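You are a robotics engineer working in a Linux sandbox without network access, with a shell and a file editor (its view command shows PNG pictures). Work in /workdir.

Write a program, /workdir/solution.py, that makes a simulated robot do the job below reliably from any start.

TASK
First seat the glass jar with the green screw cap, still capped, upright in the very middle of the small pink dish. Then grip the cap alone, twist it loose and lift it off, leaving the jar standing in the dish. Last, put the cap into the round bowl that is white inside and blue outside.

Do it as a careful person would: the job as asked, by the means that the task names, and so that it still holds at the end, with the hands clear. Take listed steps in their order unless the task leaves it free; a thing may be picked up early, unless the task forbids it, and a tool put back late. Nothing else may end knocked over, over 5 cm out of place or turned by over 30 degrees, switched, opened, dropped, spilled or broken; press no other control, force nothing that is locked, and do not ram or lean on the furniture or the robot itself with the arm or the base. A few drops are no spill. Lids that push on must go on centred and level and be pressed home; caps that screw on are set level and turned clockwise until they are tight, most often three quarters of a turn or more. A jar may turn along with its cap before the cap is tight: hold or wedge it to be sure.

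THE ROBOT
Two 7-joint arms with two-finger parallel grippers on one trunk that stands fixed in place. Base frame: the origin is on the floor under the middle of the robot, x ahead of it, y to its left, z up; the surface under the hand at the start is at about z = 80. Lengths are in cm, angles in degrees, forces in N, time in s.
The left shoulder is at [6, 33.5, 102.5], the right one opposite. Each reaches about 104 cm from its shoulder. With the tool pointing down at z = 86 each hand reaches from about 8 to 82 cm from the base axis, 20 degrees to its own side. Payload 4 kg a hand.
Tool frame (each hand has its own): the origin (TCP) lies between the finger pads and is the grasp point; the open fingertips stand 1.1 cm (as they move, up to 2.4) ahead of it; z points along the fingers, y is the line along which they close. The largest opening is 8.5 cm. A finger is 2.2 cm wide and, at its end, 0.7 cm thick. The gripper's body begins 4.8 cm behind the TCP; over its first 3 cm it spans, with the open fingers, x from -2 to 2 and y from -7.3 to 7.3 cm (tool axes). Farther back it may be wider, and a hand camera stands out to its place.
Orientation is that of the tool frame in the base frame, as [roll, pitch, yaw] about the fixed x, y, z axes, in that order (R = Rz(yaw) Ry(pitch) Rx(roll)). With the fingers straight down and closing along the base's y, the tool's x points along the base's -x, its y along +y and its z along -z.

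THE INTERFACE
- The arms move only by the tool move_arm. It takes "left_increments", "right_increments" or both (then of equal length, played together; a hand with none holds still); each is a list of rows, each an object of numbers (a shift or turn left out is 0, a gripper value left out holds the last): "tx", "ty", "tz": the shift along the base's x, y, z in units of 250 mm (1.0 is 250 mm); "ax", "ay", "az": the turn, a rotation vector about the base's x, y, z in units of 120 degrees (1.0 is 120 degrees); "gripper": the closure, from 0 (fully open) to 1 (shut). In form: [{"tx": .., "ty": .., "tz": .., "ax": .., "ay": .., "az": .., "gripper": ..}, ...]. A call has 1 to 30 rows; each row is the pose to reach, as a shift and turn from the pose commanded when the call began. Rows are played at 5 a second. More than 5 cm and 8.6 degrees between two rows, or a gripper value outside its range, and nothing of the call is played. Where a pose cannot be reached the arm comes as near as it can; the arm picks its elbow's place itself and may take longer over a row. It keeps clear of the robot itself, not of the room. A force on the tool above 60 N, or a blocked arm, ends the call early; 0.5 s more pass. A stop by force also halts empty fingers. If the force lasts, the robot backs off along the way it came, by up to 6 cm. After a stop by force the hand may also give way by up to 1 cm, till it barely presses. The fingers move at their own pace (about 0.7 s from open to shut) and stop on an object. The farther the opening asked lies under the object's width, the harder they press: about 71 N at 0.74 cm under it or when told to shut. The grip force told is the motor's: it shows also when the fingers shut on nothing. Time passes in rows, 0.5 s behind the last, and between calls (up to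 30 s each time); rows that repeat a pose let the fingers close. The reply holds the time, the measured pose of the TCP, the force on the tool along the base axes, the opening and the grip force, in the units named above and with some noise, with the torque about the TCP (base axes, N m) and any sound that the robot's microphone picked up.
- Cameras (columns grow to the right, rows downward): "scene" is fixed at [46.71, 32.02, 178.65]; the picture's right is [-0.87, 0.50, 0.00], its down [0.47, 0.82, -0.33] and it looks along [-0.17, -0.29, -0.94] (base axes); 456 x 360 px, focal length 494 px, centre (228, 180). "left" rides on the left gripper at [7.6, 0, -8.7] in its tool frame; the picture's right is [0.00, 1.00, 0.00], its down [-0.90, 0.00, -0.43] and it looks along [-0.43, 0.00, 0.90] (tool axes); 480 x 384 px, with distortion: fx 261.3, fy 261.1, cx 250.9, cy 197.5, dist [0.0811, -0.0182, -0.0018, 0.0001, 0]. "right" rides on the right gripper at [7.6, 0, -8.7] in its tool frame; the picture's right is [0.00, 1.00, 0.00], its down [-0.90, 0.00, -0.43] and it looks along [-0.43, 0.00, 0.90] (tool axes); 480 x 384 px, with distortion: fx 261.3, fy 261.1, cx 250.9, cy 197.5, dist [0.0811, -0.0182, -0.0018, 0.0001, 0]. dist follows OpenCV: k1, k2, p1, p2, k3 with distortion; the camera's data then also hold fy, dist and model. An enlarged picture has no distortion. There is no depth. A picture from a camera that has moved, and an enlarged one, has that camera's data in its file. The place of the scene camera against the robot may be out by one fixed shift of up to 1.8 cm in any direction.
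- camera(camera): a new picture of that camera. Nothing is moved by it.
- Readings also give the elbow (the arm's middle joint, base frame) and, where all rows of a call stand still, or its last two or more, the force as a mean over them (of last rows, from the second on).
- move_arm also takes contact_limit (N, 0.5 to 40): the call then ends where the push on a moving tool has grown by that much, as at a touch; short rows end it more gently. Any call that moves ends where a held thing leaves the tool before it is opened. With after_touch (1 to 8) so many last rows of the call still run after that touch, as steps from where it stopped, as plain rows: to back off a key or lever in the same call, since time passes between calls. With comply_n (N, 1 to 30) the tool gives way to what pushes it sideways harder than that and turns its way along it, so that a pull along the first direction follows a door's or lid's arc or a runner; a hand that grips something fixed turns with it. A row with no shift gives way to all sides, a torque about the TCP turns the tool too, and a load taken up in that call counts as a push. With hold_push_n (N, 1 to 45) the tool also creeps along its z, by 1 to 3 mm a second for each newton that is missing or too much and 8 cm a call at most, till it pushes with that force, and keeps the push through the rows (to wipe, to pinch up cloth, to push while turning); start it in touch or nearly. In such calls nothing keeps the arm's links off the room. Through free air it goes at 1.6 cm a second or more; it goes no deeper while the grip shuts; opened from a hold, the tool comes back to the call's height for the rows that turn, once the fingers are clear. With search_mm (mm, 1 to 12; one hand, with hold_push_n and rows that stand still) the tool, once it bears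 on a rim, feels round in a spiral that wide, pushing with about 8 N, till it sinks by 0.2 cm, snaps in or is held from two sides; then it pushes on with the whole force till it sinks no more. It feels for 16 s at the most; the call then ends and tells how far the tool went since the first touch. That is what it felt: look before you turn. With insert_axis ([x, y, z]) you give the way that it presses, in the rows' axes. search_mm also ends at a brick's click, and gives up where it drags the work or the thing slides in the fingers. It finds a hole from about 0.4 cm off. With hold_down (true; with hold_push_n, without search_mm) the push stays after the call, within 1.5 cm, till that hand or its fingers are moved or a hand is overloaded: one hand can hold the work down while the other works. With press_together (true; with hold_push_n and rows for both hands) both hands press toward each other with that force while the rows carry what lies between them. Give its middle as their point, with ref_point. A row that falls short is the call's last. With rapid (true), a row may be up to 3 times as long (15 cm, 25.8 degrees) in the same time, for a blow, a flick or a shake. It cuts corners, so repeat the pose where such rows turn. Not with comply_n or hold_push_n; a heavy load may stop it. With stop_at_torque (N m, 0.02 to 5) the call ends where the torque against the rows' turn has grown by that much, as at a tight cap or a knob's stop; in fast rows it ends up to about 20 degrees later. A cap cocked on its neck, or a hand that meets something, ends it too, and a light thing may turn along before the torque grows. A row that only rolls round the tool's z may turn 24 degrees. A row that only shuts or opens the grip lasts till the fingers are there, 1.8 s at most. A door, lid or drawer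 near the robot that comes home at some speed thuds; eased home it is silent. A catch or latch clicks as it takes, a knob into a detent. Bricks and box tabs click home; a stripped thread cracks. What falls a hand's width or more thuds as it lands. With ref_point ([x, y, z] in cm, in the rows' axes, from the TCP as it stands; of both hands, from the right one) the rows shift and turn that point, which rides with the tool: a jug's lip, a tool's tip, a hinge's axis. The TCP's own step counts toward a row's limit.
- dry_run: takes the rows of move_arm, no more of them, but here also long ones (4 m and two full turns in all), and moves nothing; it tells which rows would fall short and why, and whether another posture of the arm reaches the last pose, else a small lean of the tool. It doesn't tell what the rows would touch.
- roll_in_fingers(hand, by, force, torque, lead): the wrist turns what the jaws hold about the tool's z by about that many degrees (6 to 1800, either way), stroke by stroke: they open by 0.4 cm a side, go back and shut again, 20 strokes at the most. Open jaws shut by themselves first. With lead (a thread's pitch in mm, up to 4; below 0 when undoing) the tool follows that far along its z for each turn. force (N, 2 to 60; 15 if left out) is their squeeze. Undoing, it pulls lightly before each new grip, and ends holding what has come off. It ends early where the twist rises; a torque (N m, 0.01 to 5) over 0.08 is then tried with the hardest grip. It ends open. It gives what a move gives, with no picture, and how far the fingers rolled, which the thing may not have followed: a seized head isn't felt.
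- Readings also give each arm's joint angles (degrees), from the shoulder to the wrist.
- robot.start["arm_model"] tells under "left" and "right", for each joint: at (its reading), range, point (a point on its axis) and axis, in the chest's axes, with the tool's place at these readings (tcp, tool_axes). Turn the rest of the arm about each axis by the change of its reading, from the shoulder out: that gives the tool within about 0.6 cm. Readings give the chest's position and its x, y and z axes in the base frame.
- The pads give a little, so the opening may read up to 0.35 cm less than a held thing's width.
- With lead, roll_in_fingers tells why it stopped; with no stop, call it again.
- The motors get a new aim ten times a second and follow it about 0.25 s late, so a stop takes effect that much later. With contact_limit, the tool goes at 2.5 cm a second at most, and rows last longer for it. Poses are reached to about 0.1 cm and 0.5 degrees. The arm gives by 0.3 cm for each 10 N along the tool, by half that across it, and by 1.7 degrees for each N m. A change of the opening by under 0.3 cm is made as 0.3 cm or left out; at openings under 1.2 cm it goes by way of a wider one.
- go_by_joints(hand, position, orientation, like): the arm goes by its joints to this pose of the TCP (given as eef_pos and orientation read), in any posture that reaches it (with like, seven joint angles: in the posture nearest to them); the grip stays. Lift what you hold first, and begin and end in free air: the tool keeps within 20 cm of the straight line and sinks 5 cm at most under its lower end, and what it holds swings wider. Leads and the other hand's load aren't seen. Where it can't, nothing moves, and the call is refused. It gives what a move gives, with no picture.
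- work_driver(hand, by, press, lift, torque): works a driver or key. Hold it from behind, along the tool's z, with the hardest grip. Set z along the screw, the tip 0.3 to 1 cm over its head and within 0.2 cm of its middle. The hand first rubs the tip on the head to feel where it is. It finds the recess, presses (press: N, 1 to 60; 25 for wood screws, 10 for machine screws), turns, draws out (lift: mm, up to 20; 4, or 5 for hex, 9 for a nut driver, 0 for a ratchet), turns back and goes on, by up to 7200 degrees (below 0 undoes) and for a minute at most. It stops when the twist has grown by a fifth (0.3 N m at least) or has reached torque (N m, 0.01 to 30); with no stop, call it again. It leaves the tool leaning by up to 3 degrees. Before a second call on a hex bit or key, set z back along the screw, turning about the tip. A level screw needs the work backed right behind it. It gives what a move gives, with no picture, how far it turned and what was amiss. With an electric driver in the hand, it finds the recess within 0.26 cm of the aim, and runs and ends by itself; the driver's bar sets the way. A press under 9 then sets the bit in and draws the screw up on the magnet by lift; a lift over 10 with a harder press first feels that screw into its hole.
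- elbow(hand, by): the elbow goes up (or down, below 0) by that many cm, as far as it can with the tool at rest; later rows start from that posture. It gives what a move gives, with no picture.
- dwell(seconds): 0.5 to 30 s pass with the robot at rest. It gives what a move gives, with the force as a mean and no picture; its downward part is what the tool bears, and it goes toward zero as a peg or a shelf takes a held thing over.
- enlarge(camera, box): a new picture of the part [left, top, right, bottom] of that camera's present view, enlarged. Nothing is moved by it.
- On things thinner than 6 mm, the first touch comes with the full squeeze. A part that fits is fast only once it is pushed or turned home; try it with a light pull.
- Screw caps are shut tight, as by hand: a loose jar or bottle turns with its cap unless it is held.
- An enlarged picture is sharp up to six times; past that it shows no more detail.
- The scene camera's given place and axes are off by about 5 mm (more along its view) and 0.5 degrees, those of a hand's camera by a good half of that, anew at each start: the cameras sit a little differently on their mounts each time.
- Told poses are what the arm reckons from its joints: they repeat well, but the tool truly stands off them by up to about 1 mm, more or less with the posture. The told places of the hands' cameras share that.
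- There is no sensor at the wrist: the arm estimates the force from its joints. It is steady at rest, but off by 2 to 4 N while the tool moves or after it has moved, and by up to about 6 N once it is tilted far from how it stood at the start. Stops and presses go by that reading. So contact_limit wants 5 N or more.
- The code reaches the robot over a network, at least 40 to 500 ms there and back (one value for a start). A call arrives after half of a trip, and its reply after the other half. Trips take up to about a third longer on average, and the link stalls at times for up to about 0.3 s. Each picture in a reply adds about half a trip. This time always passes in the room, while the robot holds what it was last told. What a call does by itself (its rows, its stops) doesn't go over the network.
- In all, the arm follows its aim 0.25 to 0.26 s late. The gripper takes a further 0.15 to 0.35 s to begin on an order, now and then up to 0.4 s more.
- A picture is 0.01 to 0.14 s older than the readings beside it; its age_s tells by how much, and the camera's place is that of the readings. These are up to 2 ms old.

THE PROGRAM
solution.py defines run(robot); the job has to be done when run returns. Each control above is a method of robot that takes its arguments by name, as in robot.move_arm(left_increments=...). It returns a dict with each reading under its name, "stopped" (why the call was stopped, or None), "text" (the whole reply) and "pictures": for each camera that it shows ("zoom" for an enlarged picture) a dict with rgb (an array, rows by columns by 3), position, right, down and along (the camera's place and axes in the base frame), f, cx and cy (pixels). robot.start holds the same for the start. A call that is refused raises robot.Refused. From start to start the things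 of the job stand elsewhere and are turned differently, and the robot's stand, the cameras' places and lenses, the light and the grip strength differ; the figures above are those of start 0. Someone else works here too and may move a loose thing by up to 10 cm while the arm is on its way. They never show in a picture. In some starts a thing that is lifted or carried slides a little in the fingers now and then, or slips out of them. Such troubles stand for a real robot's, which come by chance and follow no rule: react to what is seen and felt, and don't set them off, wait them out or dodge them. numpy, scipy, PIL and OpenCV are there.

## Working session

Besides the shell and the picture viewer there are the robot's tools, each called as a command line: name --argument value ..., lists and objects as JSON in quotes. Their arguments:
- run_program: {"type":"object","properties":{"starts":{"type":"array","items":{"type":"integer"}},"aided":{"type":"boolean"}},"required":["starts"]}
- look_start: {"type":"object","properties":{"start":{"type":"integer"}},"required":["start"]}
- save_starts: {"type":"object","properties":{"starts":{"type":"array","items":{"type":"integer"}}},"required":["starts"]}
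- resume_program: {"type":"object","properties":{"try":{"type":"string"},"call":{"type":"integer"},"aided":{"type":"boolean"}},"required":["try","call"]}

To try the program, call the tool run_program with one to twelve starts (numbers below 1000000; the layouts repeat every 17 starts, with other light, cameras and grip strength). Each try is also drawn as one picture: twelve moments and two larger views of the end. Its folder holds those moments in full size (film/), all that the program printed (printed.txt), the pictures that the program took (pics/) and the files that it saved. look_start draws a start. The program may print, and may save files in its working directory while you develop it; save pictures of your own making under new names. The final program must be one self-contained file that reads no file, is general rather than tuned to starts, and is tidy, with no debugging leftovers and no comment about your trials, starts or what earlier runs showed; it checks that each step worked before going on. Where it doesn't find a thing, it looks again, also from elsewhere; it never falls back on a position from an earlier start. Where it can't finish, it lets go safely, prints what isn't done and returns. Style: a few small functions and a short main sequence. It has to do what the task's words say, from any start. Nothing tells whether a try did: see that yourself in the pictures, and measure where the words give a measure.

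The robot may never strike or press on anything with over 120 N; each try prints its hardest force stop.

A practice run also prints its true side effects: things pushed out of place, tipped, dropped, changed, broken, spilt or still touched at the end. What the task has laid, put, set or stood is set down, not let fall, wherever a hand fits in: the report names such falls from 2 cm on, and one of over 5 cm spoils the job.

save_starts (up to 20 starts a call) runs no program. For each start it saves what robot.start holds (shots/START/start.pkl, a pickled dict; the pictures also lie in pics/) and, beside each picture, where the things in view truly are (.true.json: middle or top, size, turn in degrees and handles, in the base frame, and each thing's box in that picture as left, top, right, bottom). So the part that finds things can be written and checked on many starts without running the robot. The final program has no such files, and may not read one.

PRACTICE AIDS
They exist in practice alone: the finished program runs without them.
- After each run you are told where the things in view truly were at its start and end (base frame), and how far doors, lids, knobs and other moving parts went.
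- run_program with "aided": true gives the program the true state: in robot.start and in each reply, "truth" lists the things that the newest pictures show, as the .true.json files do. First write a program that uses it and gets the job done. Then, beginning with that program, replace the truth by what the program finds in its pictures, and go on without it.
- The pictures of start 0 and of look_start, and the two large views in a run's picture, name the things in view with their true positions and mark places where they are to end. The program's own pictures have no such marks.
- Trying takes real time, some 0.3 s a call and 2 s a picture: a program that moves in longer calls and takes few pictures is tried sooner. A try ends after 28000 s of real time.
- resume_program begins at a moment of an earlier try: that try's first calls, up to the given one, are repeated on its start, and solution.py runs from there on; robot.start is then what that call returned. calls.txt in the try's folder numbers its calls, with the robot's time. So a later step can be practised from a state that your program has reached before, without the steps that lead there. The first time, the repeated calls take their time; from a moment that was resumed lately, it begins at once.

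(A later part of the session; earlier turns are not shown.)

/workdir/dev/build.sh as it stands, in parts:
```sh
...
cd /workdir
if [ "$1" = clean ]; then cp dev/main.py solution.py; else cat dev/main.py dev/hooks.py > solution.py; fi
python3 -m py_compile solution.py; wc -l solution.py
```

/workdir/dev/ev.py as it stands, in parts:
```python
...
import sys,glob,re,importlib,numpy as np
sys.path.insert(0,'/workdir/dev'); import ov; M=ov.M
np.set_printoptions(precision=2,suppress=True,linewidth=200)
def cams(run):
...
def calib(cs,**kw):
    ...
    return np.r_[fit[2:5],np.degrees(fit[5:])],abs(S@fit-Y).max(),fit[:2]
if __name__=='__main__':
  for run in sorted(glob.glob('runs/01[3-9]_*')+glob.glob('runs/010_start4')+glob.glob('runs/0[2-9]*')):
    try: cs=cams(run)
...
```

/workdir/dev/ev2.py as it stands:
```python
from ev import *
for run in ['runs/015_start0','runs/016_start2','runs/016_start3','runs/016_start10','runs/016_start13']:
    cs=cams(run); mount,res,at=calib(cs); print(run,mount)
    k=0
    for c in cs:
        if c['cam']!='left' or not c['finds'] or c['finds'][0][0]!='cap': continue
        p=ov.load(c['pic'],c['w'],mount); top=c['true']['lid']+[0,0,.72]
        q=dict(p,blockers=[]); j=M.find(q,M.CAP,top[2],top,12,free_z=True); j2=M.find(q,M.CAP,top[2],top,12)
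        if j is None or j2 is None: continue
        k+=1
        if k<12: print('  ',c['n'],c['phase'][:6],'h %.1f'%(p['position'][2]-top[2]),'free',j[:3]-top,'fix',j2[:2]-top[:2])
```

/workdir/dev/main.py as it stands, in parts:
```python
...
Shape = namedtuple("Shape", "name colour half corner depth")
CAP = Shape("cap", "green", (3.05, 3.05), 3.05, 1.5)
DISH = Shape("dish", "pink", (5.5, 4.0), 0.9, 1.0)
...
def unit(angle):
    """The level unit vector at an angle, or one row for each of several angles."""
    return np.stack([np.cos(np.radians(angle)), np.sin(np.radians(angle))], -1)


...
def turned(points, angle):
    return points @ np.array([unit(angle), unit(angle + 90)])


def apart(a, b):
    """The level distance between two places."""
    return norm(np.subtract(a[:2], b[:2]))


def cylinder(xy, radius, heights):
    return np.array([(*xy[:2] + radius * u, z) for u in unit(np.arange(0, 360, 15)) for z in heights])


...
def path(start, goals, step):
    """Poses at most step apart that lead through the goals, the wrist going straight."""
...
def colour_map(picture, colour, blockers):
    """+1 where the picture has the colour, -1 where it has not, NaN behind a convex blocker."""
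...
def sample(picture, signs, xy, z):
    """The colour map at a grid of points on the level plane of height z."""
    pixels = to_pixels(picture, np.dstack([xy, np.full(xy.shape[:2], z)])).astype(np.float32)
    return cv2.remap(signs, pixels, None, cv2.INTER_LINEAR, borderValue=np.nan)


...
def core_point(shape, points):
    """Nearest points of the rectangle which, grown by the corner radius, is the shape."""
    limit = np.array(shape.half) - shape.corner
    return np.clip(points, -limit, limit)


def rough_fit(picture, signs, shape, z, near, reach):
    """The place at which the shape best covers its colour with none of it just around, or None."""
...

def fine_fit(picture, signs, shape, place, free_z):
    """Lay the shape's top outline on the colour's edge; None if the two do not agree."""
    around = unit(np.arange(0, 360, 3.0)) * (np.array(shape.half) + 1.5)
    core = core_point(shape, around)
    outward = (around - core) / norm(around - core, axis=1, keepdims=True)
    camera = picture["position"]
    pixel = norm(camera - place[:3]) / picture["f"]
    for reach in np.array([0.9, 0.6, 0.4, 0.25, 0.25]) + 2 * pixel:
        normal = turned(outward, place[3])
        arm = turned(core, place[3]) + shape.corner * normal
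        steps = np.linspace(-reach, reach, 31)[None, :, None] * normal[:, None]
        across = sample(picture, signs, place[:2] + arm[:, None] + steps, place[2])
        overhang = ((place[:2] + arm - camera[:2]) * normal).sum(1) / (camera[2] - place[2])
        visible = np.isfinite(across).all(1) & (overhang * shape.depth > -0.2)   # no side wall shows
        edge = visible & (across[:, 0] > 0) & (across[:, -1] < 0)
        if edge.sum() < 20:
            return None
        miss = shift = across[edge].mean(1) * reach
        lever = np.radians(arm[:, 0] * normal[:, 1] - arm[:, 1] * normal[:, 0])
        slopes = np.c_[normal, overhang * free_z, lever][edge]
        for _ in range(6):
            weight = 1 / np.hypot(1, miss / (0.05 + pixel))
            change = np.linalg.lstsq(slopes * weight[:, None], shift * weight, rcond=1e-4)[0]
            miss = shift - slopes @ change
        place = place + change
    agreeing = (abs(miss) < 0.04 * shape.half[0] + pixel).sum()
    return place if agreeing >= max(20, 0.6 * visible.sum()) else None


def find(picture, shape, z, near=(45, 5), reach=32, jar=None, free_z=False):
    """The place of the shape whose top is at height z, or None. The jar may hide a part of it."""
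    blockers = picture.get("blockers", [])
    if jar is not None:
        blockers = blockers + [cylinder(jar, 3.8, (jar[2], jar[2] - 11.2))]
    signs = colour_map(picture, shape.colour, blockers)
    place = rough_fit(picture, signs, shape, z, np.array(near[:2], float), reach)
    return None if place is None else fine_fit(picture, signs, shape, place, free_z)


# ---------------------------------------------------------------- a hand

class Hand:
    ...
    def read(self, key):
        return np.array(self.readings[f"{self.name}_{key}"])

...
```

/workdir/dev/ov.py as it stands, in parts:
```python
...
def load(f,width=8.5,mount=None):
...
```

```bash
cd /workdir; cp dev/main.py dev/main_v2.py; python3 - <<'E'
s=open('dev/main.py').read()
old=s[s.index('def fine_fit'):s.index('def find(')]
new='''def fine_fit(picture, signs, shape, place, free_z):
    """Lay the shape's outline on the colour's edge; None if the two do not agree."""
    around = unit(np.arange(0, 360, 3.0)) * (np.array(shape.half) + 1.5)
    core = core_point(shape, around)
    outward = (around - core) / norm(around - core, axis=1, keepdims=True)
    camera = picture["position"]
    pixel = norm(camera - place[:3]) / picture["f"]
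    for reach in np.array([0.9, 0.6, 0.4, 0.25, 0.25]) + 2 * pixel:
        normal = turned(outward, place[3])
        arm = turned(core, place[3]) + shape.corner * normal
        overhang = ((place[:2] + arm - camera[:2]) * normal).sum(1) / (camera[2] - place[2])
        z = place[2] - shape.depth * (overhang < 0)   # facing the camera, the side wall's foot is the edge
        steps = np.linspace(-reach, reach, 31)[None, :, None] * normal[:, None]
        across = sample(picture, signs, place[:2] + arm[:, None] + steps, z[:, None])
        visible = np.isfinite(across).all(1)
        edge = visible & (across[:, 0] > 0) & (across[:, -1] < 0)
        if edge.sum() < 20:
            return None
        miss = shift = across[edge].mean(1) * reach
        lever = np.radians(arm[:, 0] * normal[:, 1] - arm[:, 1] * normal[:, 0])
        slopes = np.c_[normal, overhang * free_z, lever][edge]
        for _ in range(6):
            weight = 1 / np.hypot(1, miss / (0.05 + pixel))
            change = np.linalg.lstsq(slopes * weight[:, None], shift * weight, rcond=1e-4)[0]
            miss = shift - slopes @ change
        place = place + change
    agreeing = (abs(miss) < 0.04 * shape.half[0] + pixel).sum()
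    global LAST; LAST = (agreeing, visible.sum())
    return place if agreeing >= max(20, 0.6 * visible.sum()) else None


'''
s=s.replace(old,new)
open('dev/main.py','w').write(s)
E
python3 dev/ev.py; python3 - <<'E'
import os; os.chdir('/workdir'); import sys; sys.path.insert(0,'dev'); exec(open('dev/ev2.py').read().replace("'runs/015_start0',","").replace(",'runs/016_start10','runs/016_start13'",""))
E
```

```text
runs/010_start4 [ 0.27 -0.21 -0.23 -0.04 -0.08 -0.14] res 0.03 capxy err [-0.02  0.03]
runs/013_start0 [-0.08 -0.13 -0.23  0.12  0.15  0.03] res 0.02 capxy err [-0.05  0.05]
    held cap(free z) [-0.08 -0.07] dz -0.02  cap(fix) [-0.1  -0.07]  dish [-0.05 -0.05]  tcp [-0.1  -0.05]
    held cap(free z) [-0.09 -0.02] dz -0.01  cap(fix) [-0.1  -0.02]  dish [-0.03 -0.05]  tcp [-0.13 -0.  ]
    free cap(free z) [-0.06  0.03] dz 0.05  cap(fix) [-0.03  0.03]  dish [-0.02 -0.02]  tcp [-0.16 -0.06]
runs/013_start1 [ 0.03 -0.07 -0.32 -0.09 -0.23 -0.15] res 0.02 capxy err [-0.03  0.02]
runs/015_start0 [-0.07 -0.13 -0.28  0.09  0.12  0.16] res 0.02 capxy err [-0.05  0.03]
    held cap(free z) [-0.11  0.  ] dz 0.07  cap(fix) [-0.06 -0.  ]  dish [-0.06 -0.05]  tcp [0.01 0.01]
    held cap(free z) [-0.1  -0.02] dz 0.03  cap(fix) [-0.09 -0.02]  dish [-0.04 -0.06]  tcp [ 0.01 -0.01]
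    free cap(free z) [-0.08  0.05] dz 0.09  cap(fix) [-0.03  0.05]  dish [-0.04 -0.03]  tcp [-0.04  0.01]
runs/015_start1 [ 0.03 -0.1  -0.28 -0.13 -0.27 -0.23] res 0.03 capxy err [-0.02  0.02]
    held cap(free z) [-0.15 -0.03] dz 0.14  cap(fix) [-0.04 -0.04]  dish [-0.01 -0.09]  tcp [ 0.02 -0.02]
    free cap(free z) [-0.07 -0.1 ] dz -0.02  cap(fix) [-0.07 -0.1 ]  dish [-0.01 -0.11]  tcp [-0.  0.]
runs/016_start10 [ 0.01  0.24 -0.29 -0.09 -0.06 -0.  ] res 0.01 capxy err [-0.04  0.01]
    held cap(free z) [-0.24 -0.02] dz 0.04  cap(fix) [-0.21 -0.02]  dish [-0.07 -0.09]  tcp [-0.2  -0.01]
    free cap(free z) [-0.18 -0.  ] dz 0.09  cap(fix) [-0.13  0.  ]  dish [-0.05 -0.09]  tcp [-0.2  -0.05]
runs/016_start13 [-0.54 -0.17  0.1   0.22 -0.07 -0.46] res 0.05 capxy err [-0.01  0.04]
runs/016_start2 [-0.28  0.06 -0.21  0.17 -0.11 -0.25]
   5 SEARCH h 29.7 free [-0.33  0.03  0.42] fix [-0.1   0.04]
   10 CALIBR h 20.7 free [-0.09  0.    0.23] fix [-0.01  0.01]
   12 CALIBR h 20.7 free [-0.02  0.01  0.19] fix [-0.02  0.02]
   14 CALIBR h 14.6 free [0.01 0.03 0.06] fix [0.01 0.04]
   16 CALIBR h 14.8 free [-0.16  0.15  0.27] fix [-0.05  0.04]
   18 CALIBR h 14.7 free [-0.11  0.02  0.24] fix [0.01 0.02]
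   20 GRIP_C h 20.8 free [-0.13 -0.    0.23] fix [-0.04 -0.  ]
   23 GRIP_C h 14.7 free [-0.11 -0.    0.22] fix [-0.  0.]
   26 GRIP_C h 9.1 free [-0.14  0.07  0.18] fix [0.02 0.07]
   30 CARRY h 9.1 free [-0.2   0.01  0.21] fix [-0.01  0.04]
   32 CARRY h 9.1 free [-0.18  0.07  0.15] fix [-0.06  0.08]
runs/016_start3 [ 0.19  0.1  -0.83 -0.13 -0.15  0.15]
   5 SEARCH h 30.3 free [-0.39 -0.32  0.44] fix [-0.06 -0.2 ]
   10 CALIBR h 21.3 free [-0.25 -0.08  0.49] fix [-0.06 -0.06]
   12 CALIBR h 21.4 free [-0.04 -0.06  0.4 ] fix [-0.03 -0.03]
   14 CALIBR h 15.3 free [-0.06 -0.03  0.21] fix [-0.05 -0.01]
   16 CALIBR h 15.3 free [-0.3   0.11  0.34] fix [-0.15 -0.  ]
   18 CALIBR h 15.4 free [-0.21 -0.05  0.35] fix [-0.02 -0.03]
   20 GRIP_C h 21.4 free [-0.26 -0.06  0.53] fix [-0.05 -0.04]
   23 GRIP_C h 15.5 free [-0.22 -0.03  0.32] fix [-0.06 -0.02]
   26 GRIP_C h 9.8 free [-0.18 -0.01  0.25] fix [ 0.06 -0.01]
   30 CARRY h 9.7 free [-0.21 -0.08  0.23] fix [-0.03 -0.06]
   32 CARRY h 9.7 free [-0.26 -0.02  0.26] fix [-0.05  0.02]Traceback (most recent call last):
  File "/workdir/dev/ev.py", line 47, in <module>
    if k<5: print('   ','held' if held else 'free','cap(free z)',loc(j[:2]-top[:2]),'dz %.2f'%(j[2]-top[2]),' cap(fix)',loc(j2[:2]-top[:2]),' dish',loc(d[:2]-c['true']['dish'][:2]),' tcp',loc(p['tcp'][:2]-top[:2]))
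                                                                                                                            ~~^^^^
TypeError: 'NoneType' object is not subscriptable
```

```bash
cd /workdir; python3 - <<'E'
import json
for t in json.load(open('shots/0/pics/000_scene.true.json')).get('things', []) if isinstance(json.load(open('shots/0/pics/000_scene.true.json')),dict) else json.load(open('shots/0/pics/000_scene.true.json')):
    print(str(t)[:200])
E
cat > dev/ev3.py <<'E'
from ev import *
import os
for run in ['runs/015_start0','runs/015_start1','runs/016_start2','runs/016_start3','runs/016_start10','runs/016_start13']:
    cs=cams(run); mount,res,at=calib(cs); print(run,mount)
    o=[]
    for c in cs:
        if c['cam']!='left' or not c['finds'] or c['finds'][0][0]!='cap' or 'lid' not in c['true']: continue
        p=ov.load(c['pic'],c['w'],mount); top=c['true']['lid']+[0,0,.72]
        q=dict(p,blockers=[]); M.LAST=None; j2=M.find(q,M.CAP,top[2],top,12); a=M.LAST; j=M.find(q,M.CAP,top[2],top,12,free_z=True)
        o.append('%s:%s/%s%s'%(os.path.basename(c['pic'])[:3],a and a[0],M.LAST and M.LAST[0],'' if j is None else '(%.2f)'%(j[2]-top[2])))
    print('  ',' '.join(o))
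E
PYTHONPATH=dev python3 dev/ev3.py
```

```text
{'name': 'mint jar', 'centre': [30.1, 22.6, 85.4], 'size': [7.2, 7.2, 10.8], 'yaw': -1.0, 'tilt': 0, 'foot_top_z': [80.0, 90.8], 'box': [255, 244, 295, 286]}
{'name': 'jewellery dish', 'top': [60.3, 15.0, 80.3], 'size': [10.1, 7.1], 'yaw': 35.0}
{'name': 'lid', 'centre': [30.1, 22.6, 90.4], 'size': [6.1, 6.1, 1.5], 'yaw': -1.0, 'tilt': 0, 'foot_top_z': [89.6, 91.1], 'box': [261, 241, 295, 276]}
{'name': 'cereal bowl', 'top': [36.3, 5.8, 80.8], 'size': [5.4, 5.4], 'yaw': 25.0}
{'name': 'cereal bowl', 'centre': [36.3, 5.8, 83.4], 'size': [15.0, 14.8, 6.8], 'yaw': 25.0, 'tilt': 0, 'foot_top_z': [80.0, 86.8], 'box': [166, 168, 242, 241]}
{'name': 'calculator seven key', 'centre': [43.7, 43.1, 82.4], 'handles': [[43.7, 43.1, 82.6]], 'moves': 'slides', 'axis': [0.0, 0.0, -1.0], 'now': -0.0, 'shut_open': [0.0, 0.2]}
{'name': 'calculator four key', 'centre': [40.5, 43.1, 82.4], 'handles': [[40.5, 43.1, 82.6]], 'moves': 'slides', 'axis': [0.0, 0.0, -1.0], 'now': -0.0, 'shut_open': [0.0, 0.2]}
{'name': 'calculator eight key', 'centre': [43.7, 39.7, 82.4], 'handles': [[43.7, 39.7, 82.6]], 'moves': 'slides', 'axis': [0.0, 0.0, -1.0], 'now': -0.0, 'shut_open': [0.0, 0.2]}
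{'name': 'calculator one key', 'centre': [37.3, 43.1, 82.4], 'handles': [[37.3, 43.1, 82.6]], 'moves': 'slides', 'axis': [0.0, 0.0, -1.0], 'now': -0.0, 'shut_open': [0.0, 0.2]}
{'name': 'calculator five key', 'centre': [40.5, 39.7, 82.4], 'handles': [[40.5, 39.7, 82.6]], 'moves': 'slides', 'axis': [0.0, 0.0, -1.0], 'now': -0.0, 'shut_open': [0.0, 0.2]}
{'name': 'cased card', 'centre': [54.0, 57.0, 80.3], 'size': [8.0, 12.5, 0.7], 'yaw': -84.0, 'tilt': 0, 'foot_top_z': [80.0, 80.7]}
{'name': 'calculator two key', 'centre': [37.3, 39.7, 82.4], 'handles': [[37.3, 39.7, 82.6]], 'moves': 'slides', 'axis': [0.0, 0.0, -1.0], 'now': -0.0, 'shut_open': [0.0, 0.2]}
{'name': 'calculator clear key', 'centre': [34.1, 43.1, 82.4], 'handles': [[34.1, 43.1, 82.6]], 'moves': 'slides', 'axis': [0.0, 0.0, -1.0], 'now': -0.0, 'shut_open': [0.0, 0.2]}
{'name': 'calculator nine key', 'centre': [43.7, 36.3, 82.4], 'handles': [[43.7, 36.3, 82.6]], 'moves': 'slides', 'axis': [0.0, 0.0, -1.0], 'now': -0.0, 'shut_open': [0.0, 0.2]}
{'name': 'calculator', 'centre': [42.0, 38.0, 81.1], 'size': [15.0, 20.0, 2.2], 'yaw': -90.0, 'tilt': 0, 'foot_top_z': [80.0, 82.2], 'box': [199, 308, 317, 360]}
{'name': 'cased card', 'centre': [37.0, 58.0, 80.3], 'size': [8.0, 12.5, 0.7], 'yaw': -98.0, 'tilt': 0, 'foot_top_z': [80.0, 80.7]}Traceback (most recent call last):
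  File "/workdir/dev/ev3.py", line 1, in <module>
    from ev import *
  File "/workdir/dev/ev.py", line 3, in <module>
    sys.path.insert(0,'/workdir/dev'); import ov; M=ov.M
                                       ^^^^^^^^^
  File "/workdir/dev/ov.py", line 1, in <module>
    import sys,json,cv2,numpy as np
ModuleNotFoundError: No module named 'cv2'
```

```bash
cd /workdir; python3 dev/ev3.py
```

```text
runs/015_start0 [-0.07 -0.13 -0.28  0.09  0.12  0.16]
   012:117/119(0.57) 014:120/120(0.12) 016:120/120(0.11) 019:120/120(0.17) 021:103/102(0.04) 023:120/120(0.13) 026:120/120(0.09) 028:120/120(0.09) 030:120/120(-0.04) 037:120/120(0.07) 039:120/120(0.03) 045:120/120(0.09) 113:120/120(-0.50)
runs/015_start1 [ 0.03 -0.1  -0.28 -0.13 -0.27 -0.23]
   013:120/120(0.78) 015:120/120(0.42) 017:120/120(0.44) 020:120/120(0.27) 022:117/117(-0.01) 024:120/120(0.35) 027:120/120(0.27) 029:120/120(0.26) 031:120/120(0.12) 038:118/120(0.14) 044:120/120(-0.02) 054:92/110(0.19)
runs/016_start2 [-0.28  0.06 -0.21  0.17 -0.11 -0.25]
   006:120/120(0.42) 011:120/120(0.23) 014:120/120(0.19) 016:99/99(0.06) 018:109/109(0.27) 021:120/120(0.24) 023:120/120(0.23) 027:120/120(0.22) 030:120/120(0.18) 035:108/109(0.21) 038:109/109(0.15) 050:120/120(0.38) 055:120/120(0.27) 059:120/120(0.21) 062:120/120(0.16) 067:108/109(0.21) 080:120/120(0.47) 085:120/120(0.24) 088:120/120(0.22) 092:120/120(0.16) 097:108/109(0.18) 103:120/120(0.21) 124:120/117(0.35) 175:119/120(-0.51)
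runs/016_start3 [ 0.19  0.1  -0.83 -0.13 -0.15  0.15]
   006:120/120(0.44) 012:120/120(0.49) 015:120/120(0.40) 017:120/120(0.21) 020:107/110(0.34) 022:120/120(0.35) 024:115/120(0.53) 028:120/120(0.32) 031:104/120(0.25) 036:115/118(0.23) 039:115/120(0.26) 045:120/120(0.24) 050:119/120(0.66) 055:119/120(0.35) 058:120/120(0.30) 062:120/120(0.15) 067:116/119(0.20) 069:119/120(0.22) 082:120/120(0.50) 087:116/120(0.52) 091:120/120(0.32) 094:95/120(0.27) 099:120/120(0.48) 104:115/120(0.53) 108:120/120(0.34) 111:109/120(0.24) 116:115/119(0.19) 122:120/120(0.26) 128:118/120(0.67) 132:120/120(0.34) 136:120/120(0.28) 139:120/120(0.15) 144:119/119(0.18) 146:116/118(0.16) 151:120/120(0.25) 171:120/120(0.30)
runs/016_start10 [ 0.01  0.24 -0.29 -0.09 -0.06 -0.  ]
   006:93/112(1.47) 011:117/119(0.39) 014:120/120(0.15) 016:120/120(-0.04) 018:96/111(0.29) 021:120/120(0.21) 023:118/120(0.39) 027:120/120(0.17) 030:120/120(0.15) 037:114/114(0.04) 043:120/120(0.09) 057:105/106(0.47) 060:109/118(0.12)
runs/016_start13 [-0.54 -0.17  0.1   0.22 -0.07 -0.46]
   006:120/120(0.57) 011:120/120(0.40) 013:120/120(0.34) 016:94/92(0.33) 018:97/109(0.40) 021:120/120(0.42) 023:120/120(0.37) 027:120/120(0.39) 030:76/120(0.39) 037:50/101(0.45) 039:68/119(0.44) 045:120/120(0.38) 057:120/120(0.27) 061:90/110(0.21)
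```

```bash
cd /workdir; python3 dev/ov.py runs/016_start13/pics/037_left.png 8.5 green runs/016_start13/pics/018_left.png 8.5 green
```

```text
(no output)
```

View /workdir/dev/a.png

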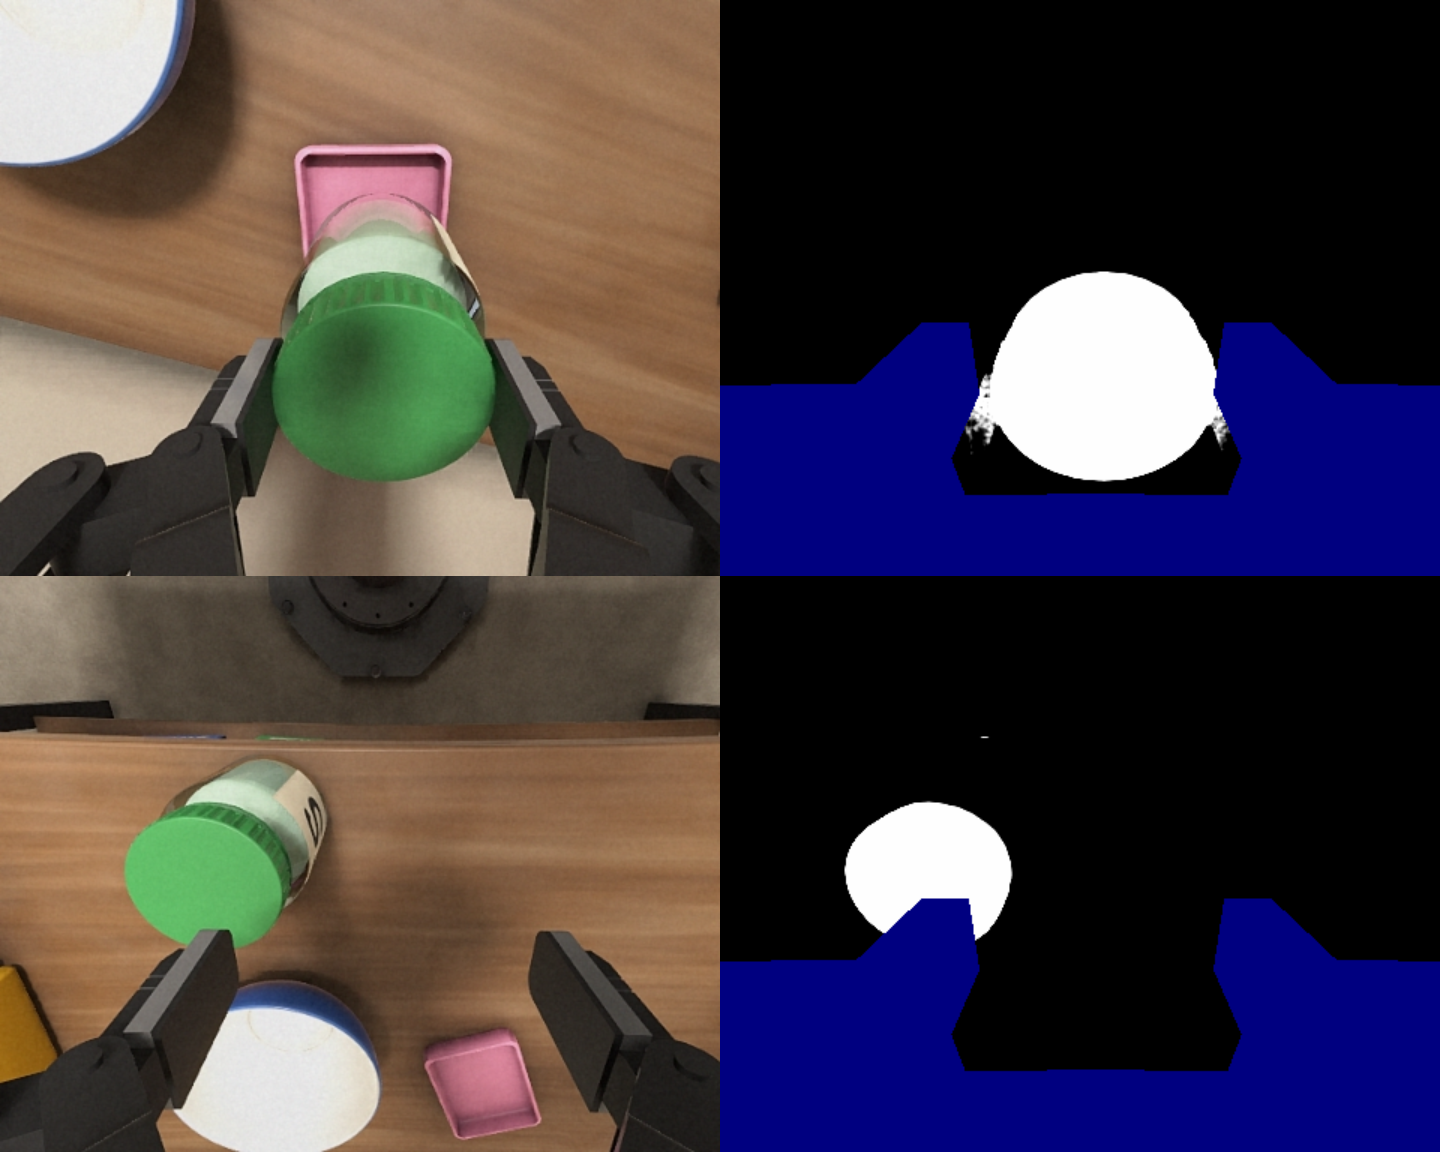

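```bash
cd /workdir; python3 - <<'E'
s=open('dev/main.py').read()
old=s[s.index('def fine_fit'):s.index('# ---------------------------------------------------------------- a hand')]
new='''def fine_fit(picture, signs, shape, place):
    """Lay the shape's outline on the colour's edge, at any height; None if the two do not agree."""
    around = unit(np.arange(0, 360, 3.0)) * (np.array(shape.half) + 1.5)
    core = core_point(shape, around)
    outward = (around - core) / norm(around - core, axis=1, keepdims=True)
    camera = picture["position"]
    pixel = norm(camera - place[:3]) / picture["f"]
    for reach in np.array([0.9, 0.6, 0.4, 0.25, 0.25]) + 2 * pixel:
        normal = turned(outward, place[3])
        arm = turned(core, place[3]) + shape.corner * normal
        overhang = ((place[:2] + arm - camera[:2]) * normal).sum(1) / (camera[2] - place[2])
        z = place[2] - shape.depth * (overhang < 0)   # facing the camera, the side wall's foot is the edge
        steps = np.linspace(-reach, reach, 31)[None, :, None] * normal[:, None]
        across = sample(picture, signs, place[:2] + arm[:, None] + steps, z[:, None])
        visible = np.isfinite(across).all(1)
        edge = visible & (across[:, 0] > 0) & (across[:, -1] < 0)
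        if edge.sum() < 20:
            return None
        miss = shift = across[edge].mean(1) * reach
        lever = np.radians(arm[:, 0] * normal[:, 1] - arm[:, 1] * normal[:, 0])
        slopes = np.c_[normal, overhang, lever][edge]
        for _ in range(6):
            weight = 1 / np.hypot(1, miss / (0.05 + pixel))
            change = np.linalg.lstsq(slopes * weight[:, None], shift * weight, rcond=1e-4)[0]
            miss = shift - slopes @ change
        place = place + change
    agreeing = (abs(miss) < 0.03 * shape.half[0] + pixel).sum()
    global LAST; LAST = (agreeing, visible.sum())
    return place if agreeing >= max(20, 0.6 * visible.sum()) else None


def find(picture, shape, z, near=(45, 5), reach=32, jar=None, free_z=False):
    """The place of the shape whose top is at height z, or None. The jar may hide a part of it."""
    blockers = [] if shape is CAP else picture.get("blockers", [])
    if jar is not None:
        blockers = blockers + [cylinder(jar, 3.8, (jar[2], jar[2] - 11.2))]
    signs = colour_map(picture, shape.colour, blockers)
    place = rough_fit(picture, signs, shape, z, np.array(near[:2], float), reach)
    if place is None or (place := fine_fit(picture, signs, shape, place)) is None:
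        return None
    camera = picture["position"]
    scale = (z - camera[2]) / (place[2] - camera[2])
    global SCALE; SCALE = scale
    if not free_z:
        place[:3] = camera + scale * (place[:3] - camera)
    return place


'''
s=s.replace(old,new).replace('(3.05, 3.05), 3.05, 1.5','(3.08, 3.08), 3.08, 1.5')
open('dev/main.py','w').write(s)
E
python3 --version; python3 dev/ev.py
cat > dev/st.py <<'E'
"""all finds on all saved pictures, with counts and errors"""
from ev import *
import json,pickle,os
from multiprocessing import Pool
def items():
    for run in ['runs/015_start0','runs/015_start1']+sorted(glob.glob('runs/01[6-9]_*')+glob.glob('runs/0[2-9]*')):
        try: cs=cams(run)
        except FileNotFoundError: continue
        if not cs or not cs[0]['true']: continue
        try: mount=calib(cs)[0]
        except Exception: mount=None
        allt={}
        for c in cs:
            allt.update(c['true'])
            yield c['pic'],c['w'],mount if c['cam']=='left' else None,dict(allt),c['phase']
    for i in range(34):
        for cam in ('scene','left','right'):
            t={}
            for cc in ('scene','left','right'):
                j=json.load(open(f'shots/{i}/pics/000_{cc}.true.json')); j=j['things'] if isinstance(j,dict) else j
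                for x in j:
                    if x['name'] in ('lid','cereal bowl','jewellery dish','mint jar'): t[x['name'].split()[-1]]=np.array(x.get('centre',x.get('top')))
            yield f'shots/{i}/pics/000_{cam}.png',8.5,None,t,'start'
def job(it):
    f,w,mount,t,phase=it; p=ov.load(f,w,mount); out=[]
    jar=np.r_[t['jar'][:2],t['jar'][2]+5.7] if 'jar' in t else None
    for sh,key,z in ((M.CAP,'lid',91.1),(M.CAP,'lid',81.5),(M.DISH,'dish',81.8),(M.BOWL,'bowl',86.8)):
        if key not in t: continue
        if sh is M.CAP and abs(t['lid'][2]+.72-z)<4: z=t['lid'][2]+.72
        M.LAST=M.SCALE=None; r=M.find(p,sh,z,jar=None if sh is M.CAP else jar)
        if r is not None: out.append((f,phase,sh.name,z,M.apart(r,t[key]),M.LAST,M.SCALE,abs(z-t[key][2])>5))
    return out
if __name__=='__main__':
    with Pool(8) as P: R=sum(P.map(job,list(items())),[])
    pickle.dump(R,open('/tmp/st.pkl','wb'))
    for n in ('cap','dish','bowl'):
        good=[r for r in R if r[2]==n and r[4]<3 and not r[7]]; bad=[r for r in R if r[2]==n and (r[4]>=3 or r[7])]
        print(n,len(good),'agree pct',np.percentile([r[5][0] for r in good],[0,2,5,10,25,50]),'scale',np.percentile([r[6] for r in good],[0,2,50,98,100]),'err',np.percentile([r[4] for r in good],[50,90,99,100]))
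        for r in sorted(good,key=lambda r:r[5][0])[:6]: print('   low',r[0],r[1],'%.2f'%r[4],r[5],'%.3f'%r[6])
        for r in bad[:14]: print('   BAD',r[0],r[1],round(r[3],1),'%.1f'%r[4],r[5],'%.3f'%r[6])
        print('   nbad',len(bad))
E
nproc; time python3 dev/st.py 2>&1 | sed 's/np.int64//g'
```

```text
Python 3.13.15
runs/010_start4 [ 0.28 -0.21 -0.22 -0.04 -0.11 -0.14] res 0.03 capxy err [-0.03  0.03]
runs/013_start0 [-0.07 -0.12 -0.23  0.13  0.11 -0.05] res 0.02 capxy err [-0.05  0.07]
    held cap(free z) [-0.02 -0.08] dz -0.10  cap(fix) [-0.1  -0.08]  dish [-0.02 -0.06]  tcp [-0.1  -0.05]
    held cap(free z) [-0.04 -0.03] dz -0.09  cap(fix) [-0.11 -0.03]  dish [-0.01 -0.06]  tcp [-0.13 -0.  ]
    free cap(free z) [0.   0.02] dz -0.07  cap(fix) [-0.03  0.02]  dish [ 0.02 -0.03]  tcp [-0.16 -0.06]
runs/013_start1 [ 0.05 -0.07 -0.32 -0.11 -0.26 -0.06] res 0.02 capxy err [-0.03  0.01]
runs/015_start0 [-0.05 -0.13 -0.29  0.09  0.07  0.08] res 0.01 capxy err [-0.06  0.04]
    held cap(free z) [-0.06 -0.01] dz -0.01  cap(fix) [-0.06 -0.01]  dish [-0.03 -0.06]  tcp [0.01 0.01]
    held cap(free z) [-0.05 -0.03] dz -0.05  cap(fix) [-0.09 -0.03]  dish [-0.01 -0.08]  tcp [ 0.01 -0.01]
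    free cap(free z) [-0.02  0.04] dz -0.03  cap(fix) [-0.03  0.04]  dish [-0.   -0.04]  tcp [-0.04  0.01]
runs/015_start1 [ 0.06 -0.09 -0.27 -0.15 -0.32 -0.15] res 0.02 capxy err [-0.03  0.02]
    held cap(free z) [-0.1  -0.03] dz 0.05  cap(fix) [-0.06 -0.03]  dish [ 0.12 -0.11]  tcp [ 0.02 -0.02]
    free cap(free z) [-0.01 -0.1 ] dz -0.16  cap(fix) [-0.09 -0.1 ]  dish [ 0.12 -0.08]  tcp [-0.  0.]
runs/016_start10 [ 0.    0.25 -0.26 -0.08 -0.05  0.02] res 0.01 capxy err [-0.05  0.01]
    held cap(free z) [-0.16 -0.02] dz -0.08  cap(fix) [-0.23 -0.02]  dish [ 0.06 -0.07]  tcp [-0.2  -0.01]
    free cap(free z) [-0.1 -0. ] dz -0.08  cap(fix) [-0.14 -0.  ]  dish [ 0.12 -0.1 ]  tcp [-0.2  -0.05]
runs/016_start13 [-0.56 -0.19  0.27  0.15 -0.03 -0.26] res 0.04 capxy err [-0.02  0.01]
    held cap(free z) [-0.1  -0.02] dz 0.19  cap(fix) [ 0.06 -0.03]  dish [ 0.03 -0.02]  tcp [-0.15 -0.02]
    held cap(free z) [-0.14 -0.02] dz 0.19  cap(fix) [ 0.02 -0.02]  dish [-0.01 -0.02]  tcp [-0.21 -0.03]
    free cap(free z) [-0.04 -0.  ] dz 0.08  cap(fix) [ 0. -0.]  dish [ 0.   -0.04]  tcp [-0.22  0.01]
runs/016_start2 [-0.26  0.06 -0.19  0.16 -0.15 -0.2 ] res 0.02 capxy err [-0.01  0.02]
    held cap(free z) [-0.15 -0.02] dz 0.12  cap(fix) [-0.05 -0.02]  dish [ 0.05 -0.  ]  tcp [-0.07  0.05]
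    held cap(free z) [-0.12 -0.08] dz 0.06  cap(fix) [-0.08 -0.08]  dish [-0.01 -0.02]  tcp [-0.04 -0.03]
    held cap(free z) [-0.17 -0.01] dz 0.12  cap(fix) [-0.08 -0.01]  dish [-0.    0.02]  tcp [-0.07  0.04]
    held cap(free z) [-0.18 -0.01] dz 0.09  cap(fix) [-0.1 -0. ]  dish [ 0.05 -0.03]  tcp [-0.06  0.04]
runs/016_start3 [ 0.17  0.09 -0.78 -0.14 -0.19 -0.26] res 0.03 capxy err [-0.04  0.  ]
    held cap(free z) [-0.12  0.01] dz 0.10  cap(fix) [-0.05  0.01]  dish [-0.04 -0.02]  tcp [0.17 0.03]
    held cap(free z) [-0.17 -0.06] dz 0.13  cap(fix) [-0.07 -0.06]  dish [-0.08 -0.03]  tcp [ 0.12 -0.04]
    free cap(free z) [-0.08  0.01] dz 0.05  cap(fix) [-0.06  0.01]  dish [-0.06 -0.05]  tcp [ 0.01 -0.08]
    held cap(free z) [-0.09 -0.05] dz 0.07  cap(fix) [-0.04 -0.05]  dish [ 0.   -0.03]  tcp [ 0.16 -0.04]
2
cap 247 agree pct [ 26.    42.76  62.3   99.6  116.5  120.  ] scale [0.89 0.96 1.01 1.05 1.19] err [0.12 0.85 1.66 2.1 ]
   low shots/6/pics/000_left.png start 0.43 ((26), (26)) 1.189
   low shots/13/pics/000_left.png start 0.49 ((29), (29)) 0.892
   low shots/1/pics/000_left.png start 0.59 ((30), (30)) 0.953
   low shots/30/pics/000_left.png start 0.15 ((39), (39)) 1.032
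   low shots/9/pics/000_left.png start 0.61 ((40), (40)) 0.983
   low shots/14/pics/000_right.png start 0.19 ((43), (43)) 1.013
   BAD runs/016_start10/pics/009_scene.png SEARCH 81.5 1.4 ((120), (120)) 1.155
   BAD runs/016_start10/pics/047_scene.png SEARCH 81.5 4.0 ((120), (120)) 1.172
   BAD runs/016_start2/pics/009_scene.png SEARCH 81.5 0.5 ((120), (120)) 1.105
   BAD runs/016_start2/pics/053_scene.png SEARCH 81.5 0.5 ((120), (120)) 1.104
   BAD runs/016_start2/pics/106_scene.png SEARCH 81.5 2.3 ((120), (120)) 1.132
   BAD runs/016_start3/pics/010_scene.png SEARCH 81.5 1.5 ((120), (120)) 1.095
   BAD runs/016_start3/pics/085_scene.png SEARCH 81.5 1.4 ((120), (120)) 1.095
   BAD runs/016_start3/pics/102_scene.png SEARCH 81.5 1.5 ((120), (120)) 1.094
   BAD shots/0/pics/000_scene.png start 81.5 1.9 ((120), (120)) 1.150
   BAD shots/1/pics/000_scene.png start 81.5 4.2 ((120), (120)) 1.125
   BAD shots/1/pics/000_left.png start 81.5 7.0 ((30), (30)) 1.285
   BAD shots/2/pics/000_scene.png start 81.5 0.5 ((120), (120)) 1.125
   BAD shots/3/pics/000_scene.png start 81.5 1.5 ((120), (120)) 1.126
   BAD shots/4/pics/000_scene.png start 81.5 1.0 ((120), (120)) 1.121
   nbad 54
dish 202 agree pct [26.   37.04 42.   49.   53.   91.5 ] scale [0.82 0.98 1.01 1.05 1.39] err [0.23 1.12 1.92 2.7 ]
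   low runs/016_start13/pics/011_left.png CALIBRATE 2.70 ((26), (26)) 1.387
   low runs/016_start2/pics/030_left.png GRIP_CAP 0.21 ((26), (26)) 1.052
   low runs/016_start2/pics/062_left.png GRIP_CAP 0.39 ((27), (27)) 1.077
   low runs/016_start2/pics/092_left.png GRIP_CAP 0.22 ((27), (27)) 1.053
   low shots/29/pics/000_right.png start 0.32 ((37), (37)) 1.025
   low runs/016_start13/pics/018_left.png CALIBRATE 0.84 ((39), (39)) 0.943
   BAD runs/015_start1/pics/024_left.png CALIBRATE 81.8 4.2 ((28), (28)) 1.469
   nbad 1
bowl 116 agree pct [24. 24. 25. 35. 70. 96.] scale [0.97 0.98 1.01 1.05 1.06] err [0.42 1.   1.93 2.1 ]
   low runs/016_start10/pics/021_left.png CALIBRATE 0.19 ((24), (24)) 1.008
   low runs/016_start10/pics/027_left.png GRIP_CAP 0.12 ((24), (24)) 0.999
   low runs/016_start13/pics/018_left.png CALIBRATE 0.45 ((24), (24)) 1.027
   low runs/016_start13/pics/037_left.png CARRY 0.27 ((24), (24)) 1.014
   low runs/015_start0/pics/026_left.png CALIBRATE 0.40 ((25), (25)) 1.047
   low runs/015_start0/pics/028_left.png GRIP_CAP 0.39 ((25), (25)) 1.043
   BAD runs/015_start1/pics/044_left.png SET_JAR_IN_DISH 86.8 22.3 ((24), (39)) 0.803
   BAD runs/016_start10/pics/014_left.png CALIBRATE 86.8 21.7 ((27), (44)) 1.126
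   BAD runs/016_start3/pics/050_left.png SEARCH 86.8 47.3 ((32), (53)) 0.962
   BAD runs/016_start3/pics/129_left.png SEARCH 86.8 47.2 ((33), (55)) 0.955
   BAD runs/016_start3/pics/154_left.png SEARCH 86.8 47.3 ((33), (54)) 0.963
   BAD runs/016_start3/pics/162_right.png HOLD_JAR 86.8 46.3 ((57), (90)) 0.889
   BAD shots/3/pics/000_scene.png start 86.8 0.7 ((108), (120)) 0.997
   BAD shots/3/pics/000_right.png start 86.8 0.3 ((120), (120)) 1.038
   BAD shots/9/pics/000_scene.png start 86.8 2.0 ((119), (120)) 0.996
   BAD shots/9/pics/000_right.png start 86.8 0.7 ((120), (120)) 1.032
   BAD shots/10/pics/000_scene.png start 86.8 0.7 ((90), (120)) 0.989
   BAD shots/10/pics/000_right.png start 86.8 0.2 ((120), (120)) 1.016
   BAD shots/11/pics/000_scene.png start 86.8 1.4 ((120), (120)) 1.016
   BAD shots/11/pics/000_right.png start 86.8 39.6 ((37), (39)) 1.248
   nbad 23
real	1m51.966s
user	3m31.135s
sys	0m5.046s
```

```bash
cd /workdir; python3 - <<'E'
s=open('dev/main.py').read()
s=s.replace('''    """Lay the shape's outline on the colour's edge, at any height; None if the two do not agree."""''','''    """Lay the shape's outline on the colour's edge; None if the two do not agree.

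    A round shape's height is fitted too, from its apparent size.
    """''')
s=s.replace("slopes = np.c_[normal, overhang, lever][edge]","slopes = np.c_[normal, overhang * (shape is not DISH), lever][edge]")
s=s.replace("max(20, 0.6 * visible.sum())","max(33, 0.7 * visible.sum())")
s=s.replace('''    scale = (z - camera[2]) / (place[2] - camera[2])
    global SCALE; SCALE = scale
    if not free_z:
        place[:3] = camera + scale * (place[:3] - camera)
''','''    global SCALE; SCALE = (z - camera[2]) / (place[2] - camera[2])
    if abs(place[2] - z) > 1 + 0.06 * (camera[2] - z):
        return None
    if not free_z:
        place[:3] = camera + (place[:3] - camera) * (z - camera[2]) / (place[2] - camera[2])
''')
open('dev/main.py','w').write(s)
s=open('dev/st.py').read()
s=s.replace("t[x['name'].split()[-1]]=np.array(x.get('centre',x.get('top')))","\n                        k=x['name'].split()[-1]\n                        if 'centre' in x or k not in t: t[k]=np.array(x.get('centre',x.get('top')))").replace("abs(z-t[key][2])>5","abs(z-t[key][2])>7")
s=s.replace("        if r is not None: out.append","        if r is None and phase=='PUT_CAP_IN_BOWL' and sh is M.BOWL: print('miss',f,M.LAST)\n        if r is not None: out.append")
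s=s.replace("        print('   nbad',len(bad))","        print('   nbad',len(bad), 'ratio',np.percentile([r[5][0]/r[5][1] for r in good],[0,2,5,10]))\n    print([(r[0][-30:-4],r[5],round(r[4],2)) for r in R if r[2]=='bowl' and r[1]=='PUT_CAP_IN_BOWL'])")
open('dev/st.py','w').write(s)
E
python3 dev/st.py 2>&1 | sed 's/np.int64//g; s/np.float64//g'; python3 dev/ev.py | grep held | cut -c1-130
```

```text
cap 244 agree pct [ 39.   53.   72.3 103.  117.  120. ] scale [0.94 0.97 1.01 1.04 1.07] err [0.11 0.86 1.67 2.1 ]
   low shots/30/pics/000_left.png start 0.15 ((39), (39)) 1.032
   low shots/9/pics/000_left.png start 0.61 ((40), (40)) 0.983
   low shots/14/pics/000_right.png start 0.19 ((43), (43)) 1.013
   low shots/33/pics/000_left.png start 0.76 ((46), (46)) 0.991
   low shots/23/pics/000_right.png start 0.99 ((53), (53)) 0.957
   low shots/27/pics/000_left.png start 0.78 ((53), (53)) 1.026
   nbad 0 ratio [0.71 0.79 0.89 0.92]
dish 207 agree pct [33.   36.12 41.3  45.   52.   89.  ] scale [1. 1. 1. 1. 1.] err [0.23 1.11 1.81 2.02]
   low runs/016_start3/pics/012_left.png CALIBRATE 0.09 ((33), (33)) 1.000
   low shots/7/pics/000_right.png start 0.36 ((33), (33)) 1.000
   low runs/016_start3/pics/104_left.png GRIP_CAP 0.16 ((34), (34)) 1.000
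   low shots/16/pics/000_right.png start 0.29 ((34), (34)) 1.000
   low runs/016_start13/pics/023_left.png GRIP_CAP 0.28 ((36), (36)) 1.000
   low runs/016_start13/pics/011_left.png CALIBRATE 0.30 ((37), (37)) 1.000
   nbad 0 ratio [0.74 0.82 0.88 0.92]
bowl 121 agree pct [ 33.   34.4  39.   62.   76.  107. ] scale [0.97 0.98 1.01 1.05 1.06] err [0.46 1.07 2.   2.1 ]
   low runs/016_start3/pics/104_left.png GRIP_CAP 0.59 ((33), (33)) 1.049
   low runs/016_start13/pics/110_right.png SEARCH 0.65 ((34), (34)) 0.990
   low runs/016_start3/pics/024_left.png GRIP_CAP 0.52 ((34), (34)) 1.042
   low runs/016_start3/pics/012_left.png CALIBRATE 0.46 ((35), (35)) 1.035
   low runs/016_start3/pics/087_left.png GRIP_CAP 0.45 ((35), (35)) 1.036
   low runs/016_start13/pics/016_left.png CALIBRATE 0.35 ((36), (36)) 1.024
   nbad 0 ratio [0.72 0.73 0.75 0.87]
[('s/015_start0/pics/106_left', ((70), (70)), (0.11)), ('s/015_start0/pics/113_left', ((107), (107)), (0.07)), ('/015_start1/pics/102_right', ((67), (77)), (0.56)), ('/015_start1/pics/104_right', ((71), (71)), (0.6)), ('/015_start1/pics/111_right', ((107), (107)), (0.57))]
    held cap(free z) [-0.02 -0.08] dz -0.10  cap(fix) [-0.1  -0.08]  dish [-0.04 -0.06]  tcp [-0.1  -0.05]
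    held cap(free z) [-0.04 -0.03] dz -0.09  cap(fix) [-0.11 -0.03]  dish [-0.03 -0.06]  tcp [-0.13 -0.  ]
    held cap(free z) [-0.06 -0.01] dz -0.01  cap(fix) [-0.06 -0.01]  dish [-0.05 -0.06]  tcp [0.01 0.01]
    held cap(free z) [-0.05 -0.03] dz -0.05  cap(fix) [-0.09 -0.03]  dish [-0.04 -0.08]  tcp [ 0.01 -0.01]
    held cap(free z) [-0.1  -0.03] dz 0.05  cap(fix) [-0.06 -0.03]  dish [-0.02 -0.09]  tcp [ 0.02 -0.02]
    held cap(free z) [-0.16 -0.02] dz -0.08  cap(fix) [-0.23 -0.02]  dish [-0.07 -0.1 ]  tcp [-0.2  -0.01]
    held cap(free z) [-0.1  -0.02] dz 0.19  cap(fix) [ 0.06 -0.03]  dish [-0.03 -0.01]  tcp [-0.15 -0.02]
    held cap(free z) [-0.14 -0.02] dz 0.19  cap(fix) [ 0.02 -0.02]  dish [-0.06 -0.03]  tcp [-0.21 -0.03]
    held cap(free z) [-0.15 -0.02] dz 0.12  cap(fix) [-0.05 -0.02]  dish [-0.01 -0.03]  tcp [-0.07  0.05]
    held cap(free z) [-0.12 -0.08] dz 0.06  cap(fix) [-0.08 -0.08]  dish [-0.06 -0.03]  tcp [-0.04 -0.03]
    held cap(free z) [-0.17 -0.01] dz 0.12  cap(fix) [-0.08 -0.01]  dish [-0.06  0.  ]  tcp [-0.07  0.04]
    held cap(free z) [-0.18 -0.01] dz 0.09  cap(fix) [-0.1 -0. ]  dish [-0.02 -0.04]  tcp [-0.06  0.04]
    held cap(free z) [-0.12  0.01] dz 0.10  cap(fix) [-0.05  0.01]  dish [-0.13 -0.05]  tcp [0.17 0.03]
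    held cap(free z) [-0.17 -0.06] dz 0.13  cap(fix) [-0.07 -0.06]  dish [-0.16 -0.04]  tcp [ 0.12 -0.04]
    held cap(free z) [-0.09 -0.05] dz 0.07  cap(fix) [-0.04 -0.05]  dish [-0.1  -0.02]  tcp [ 0.16 -0.04]
```

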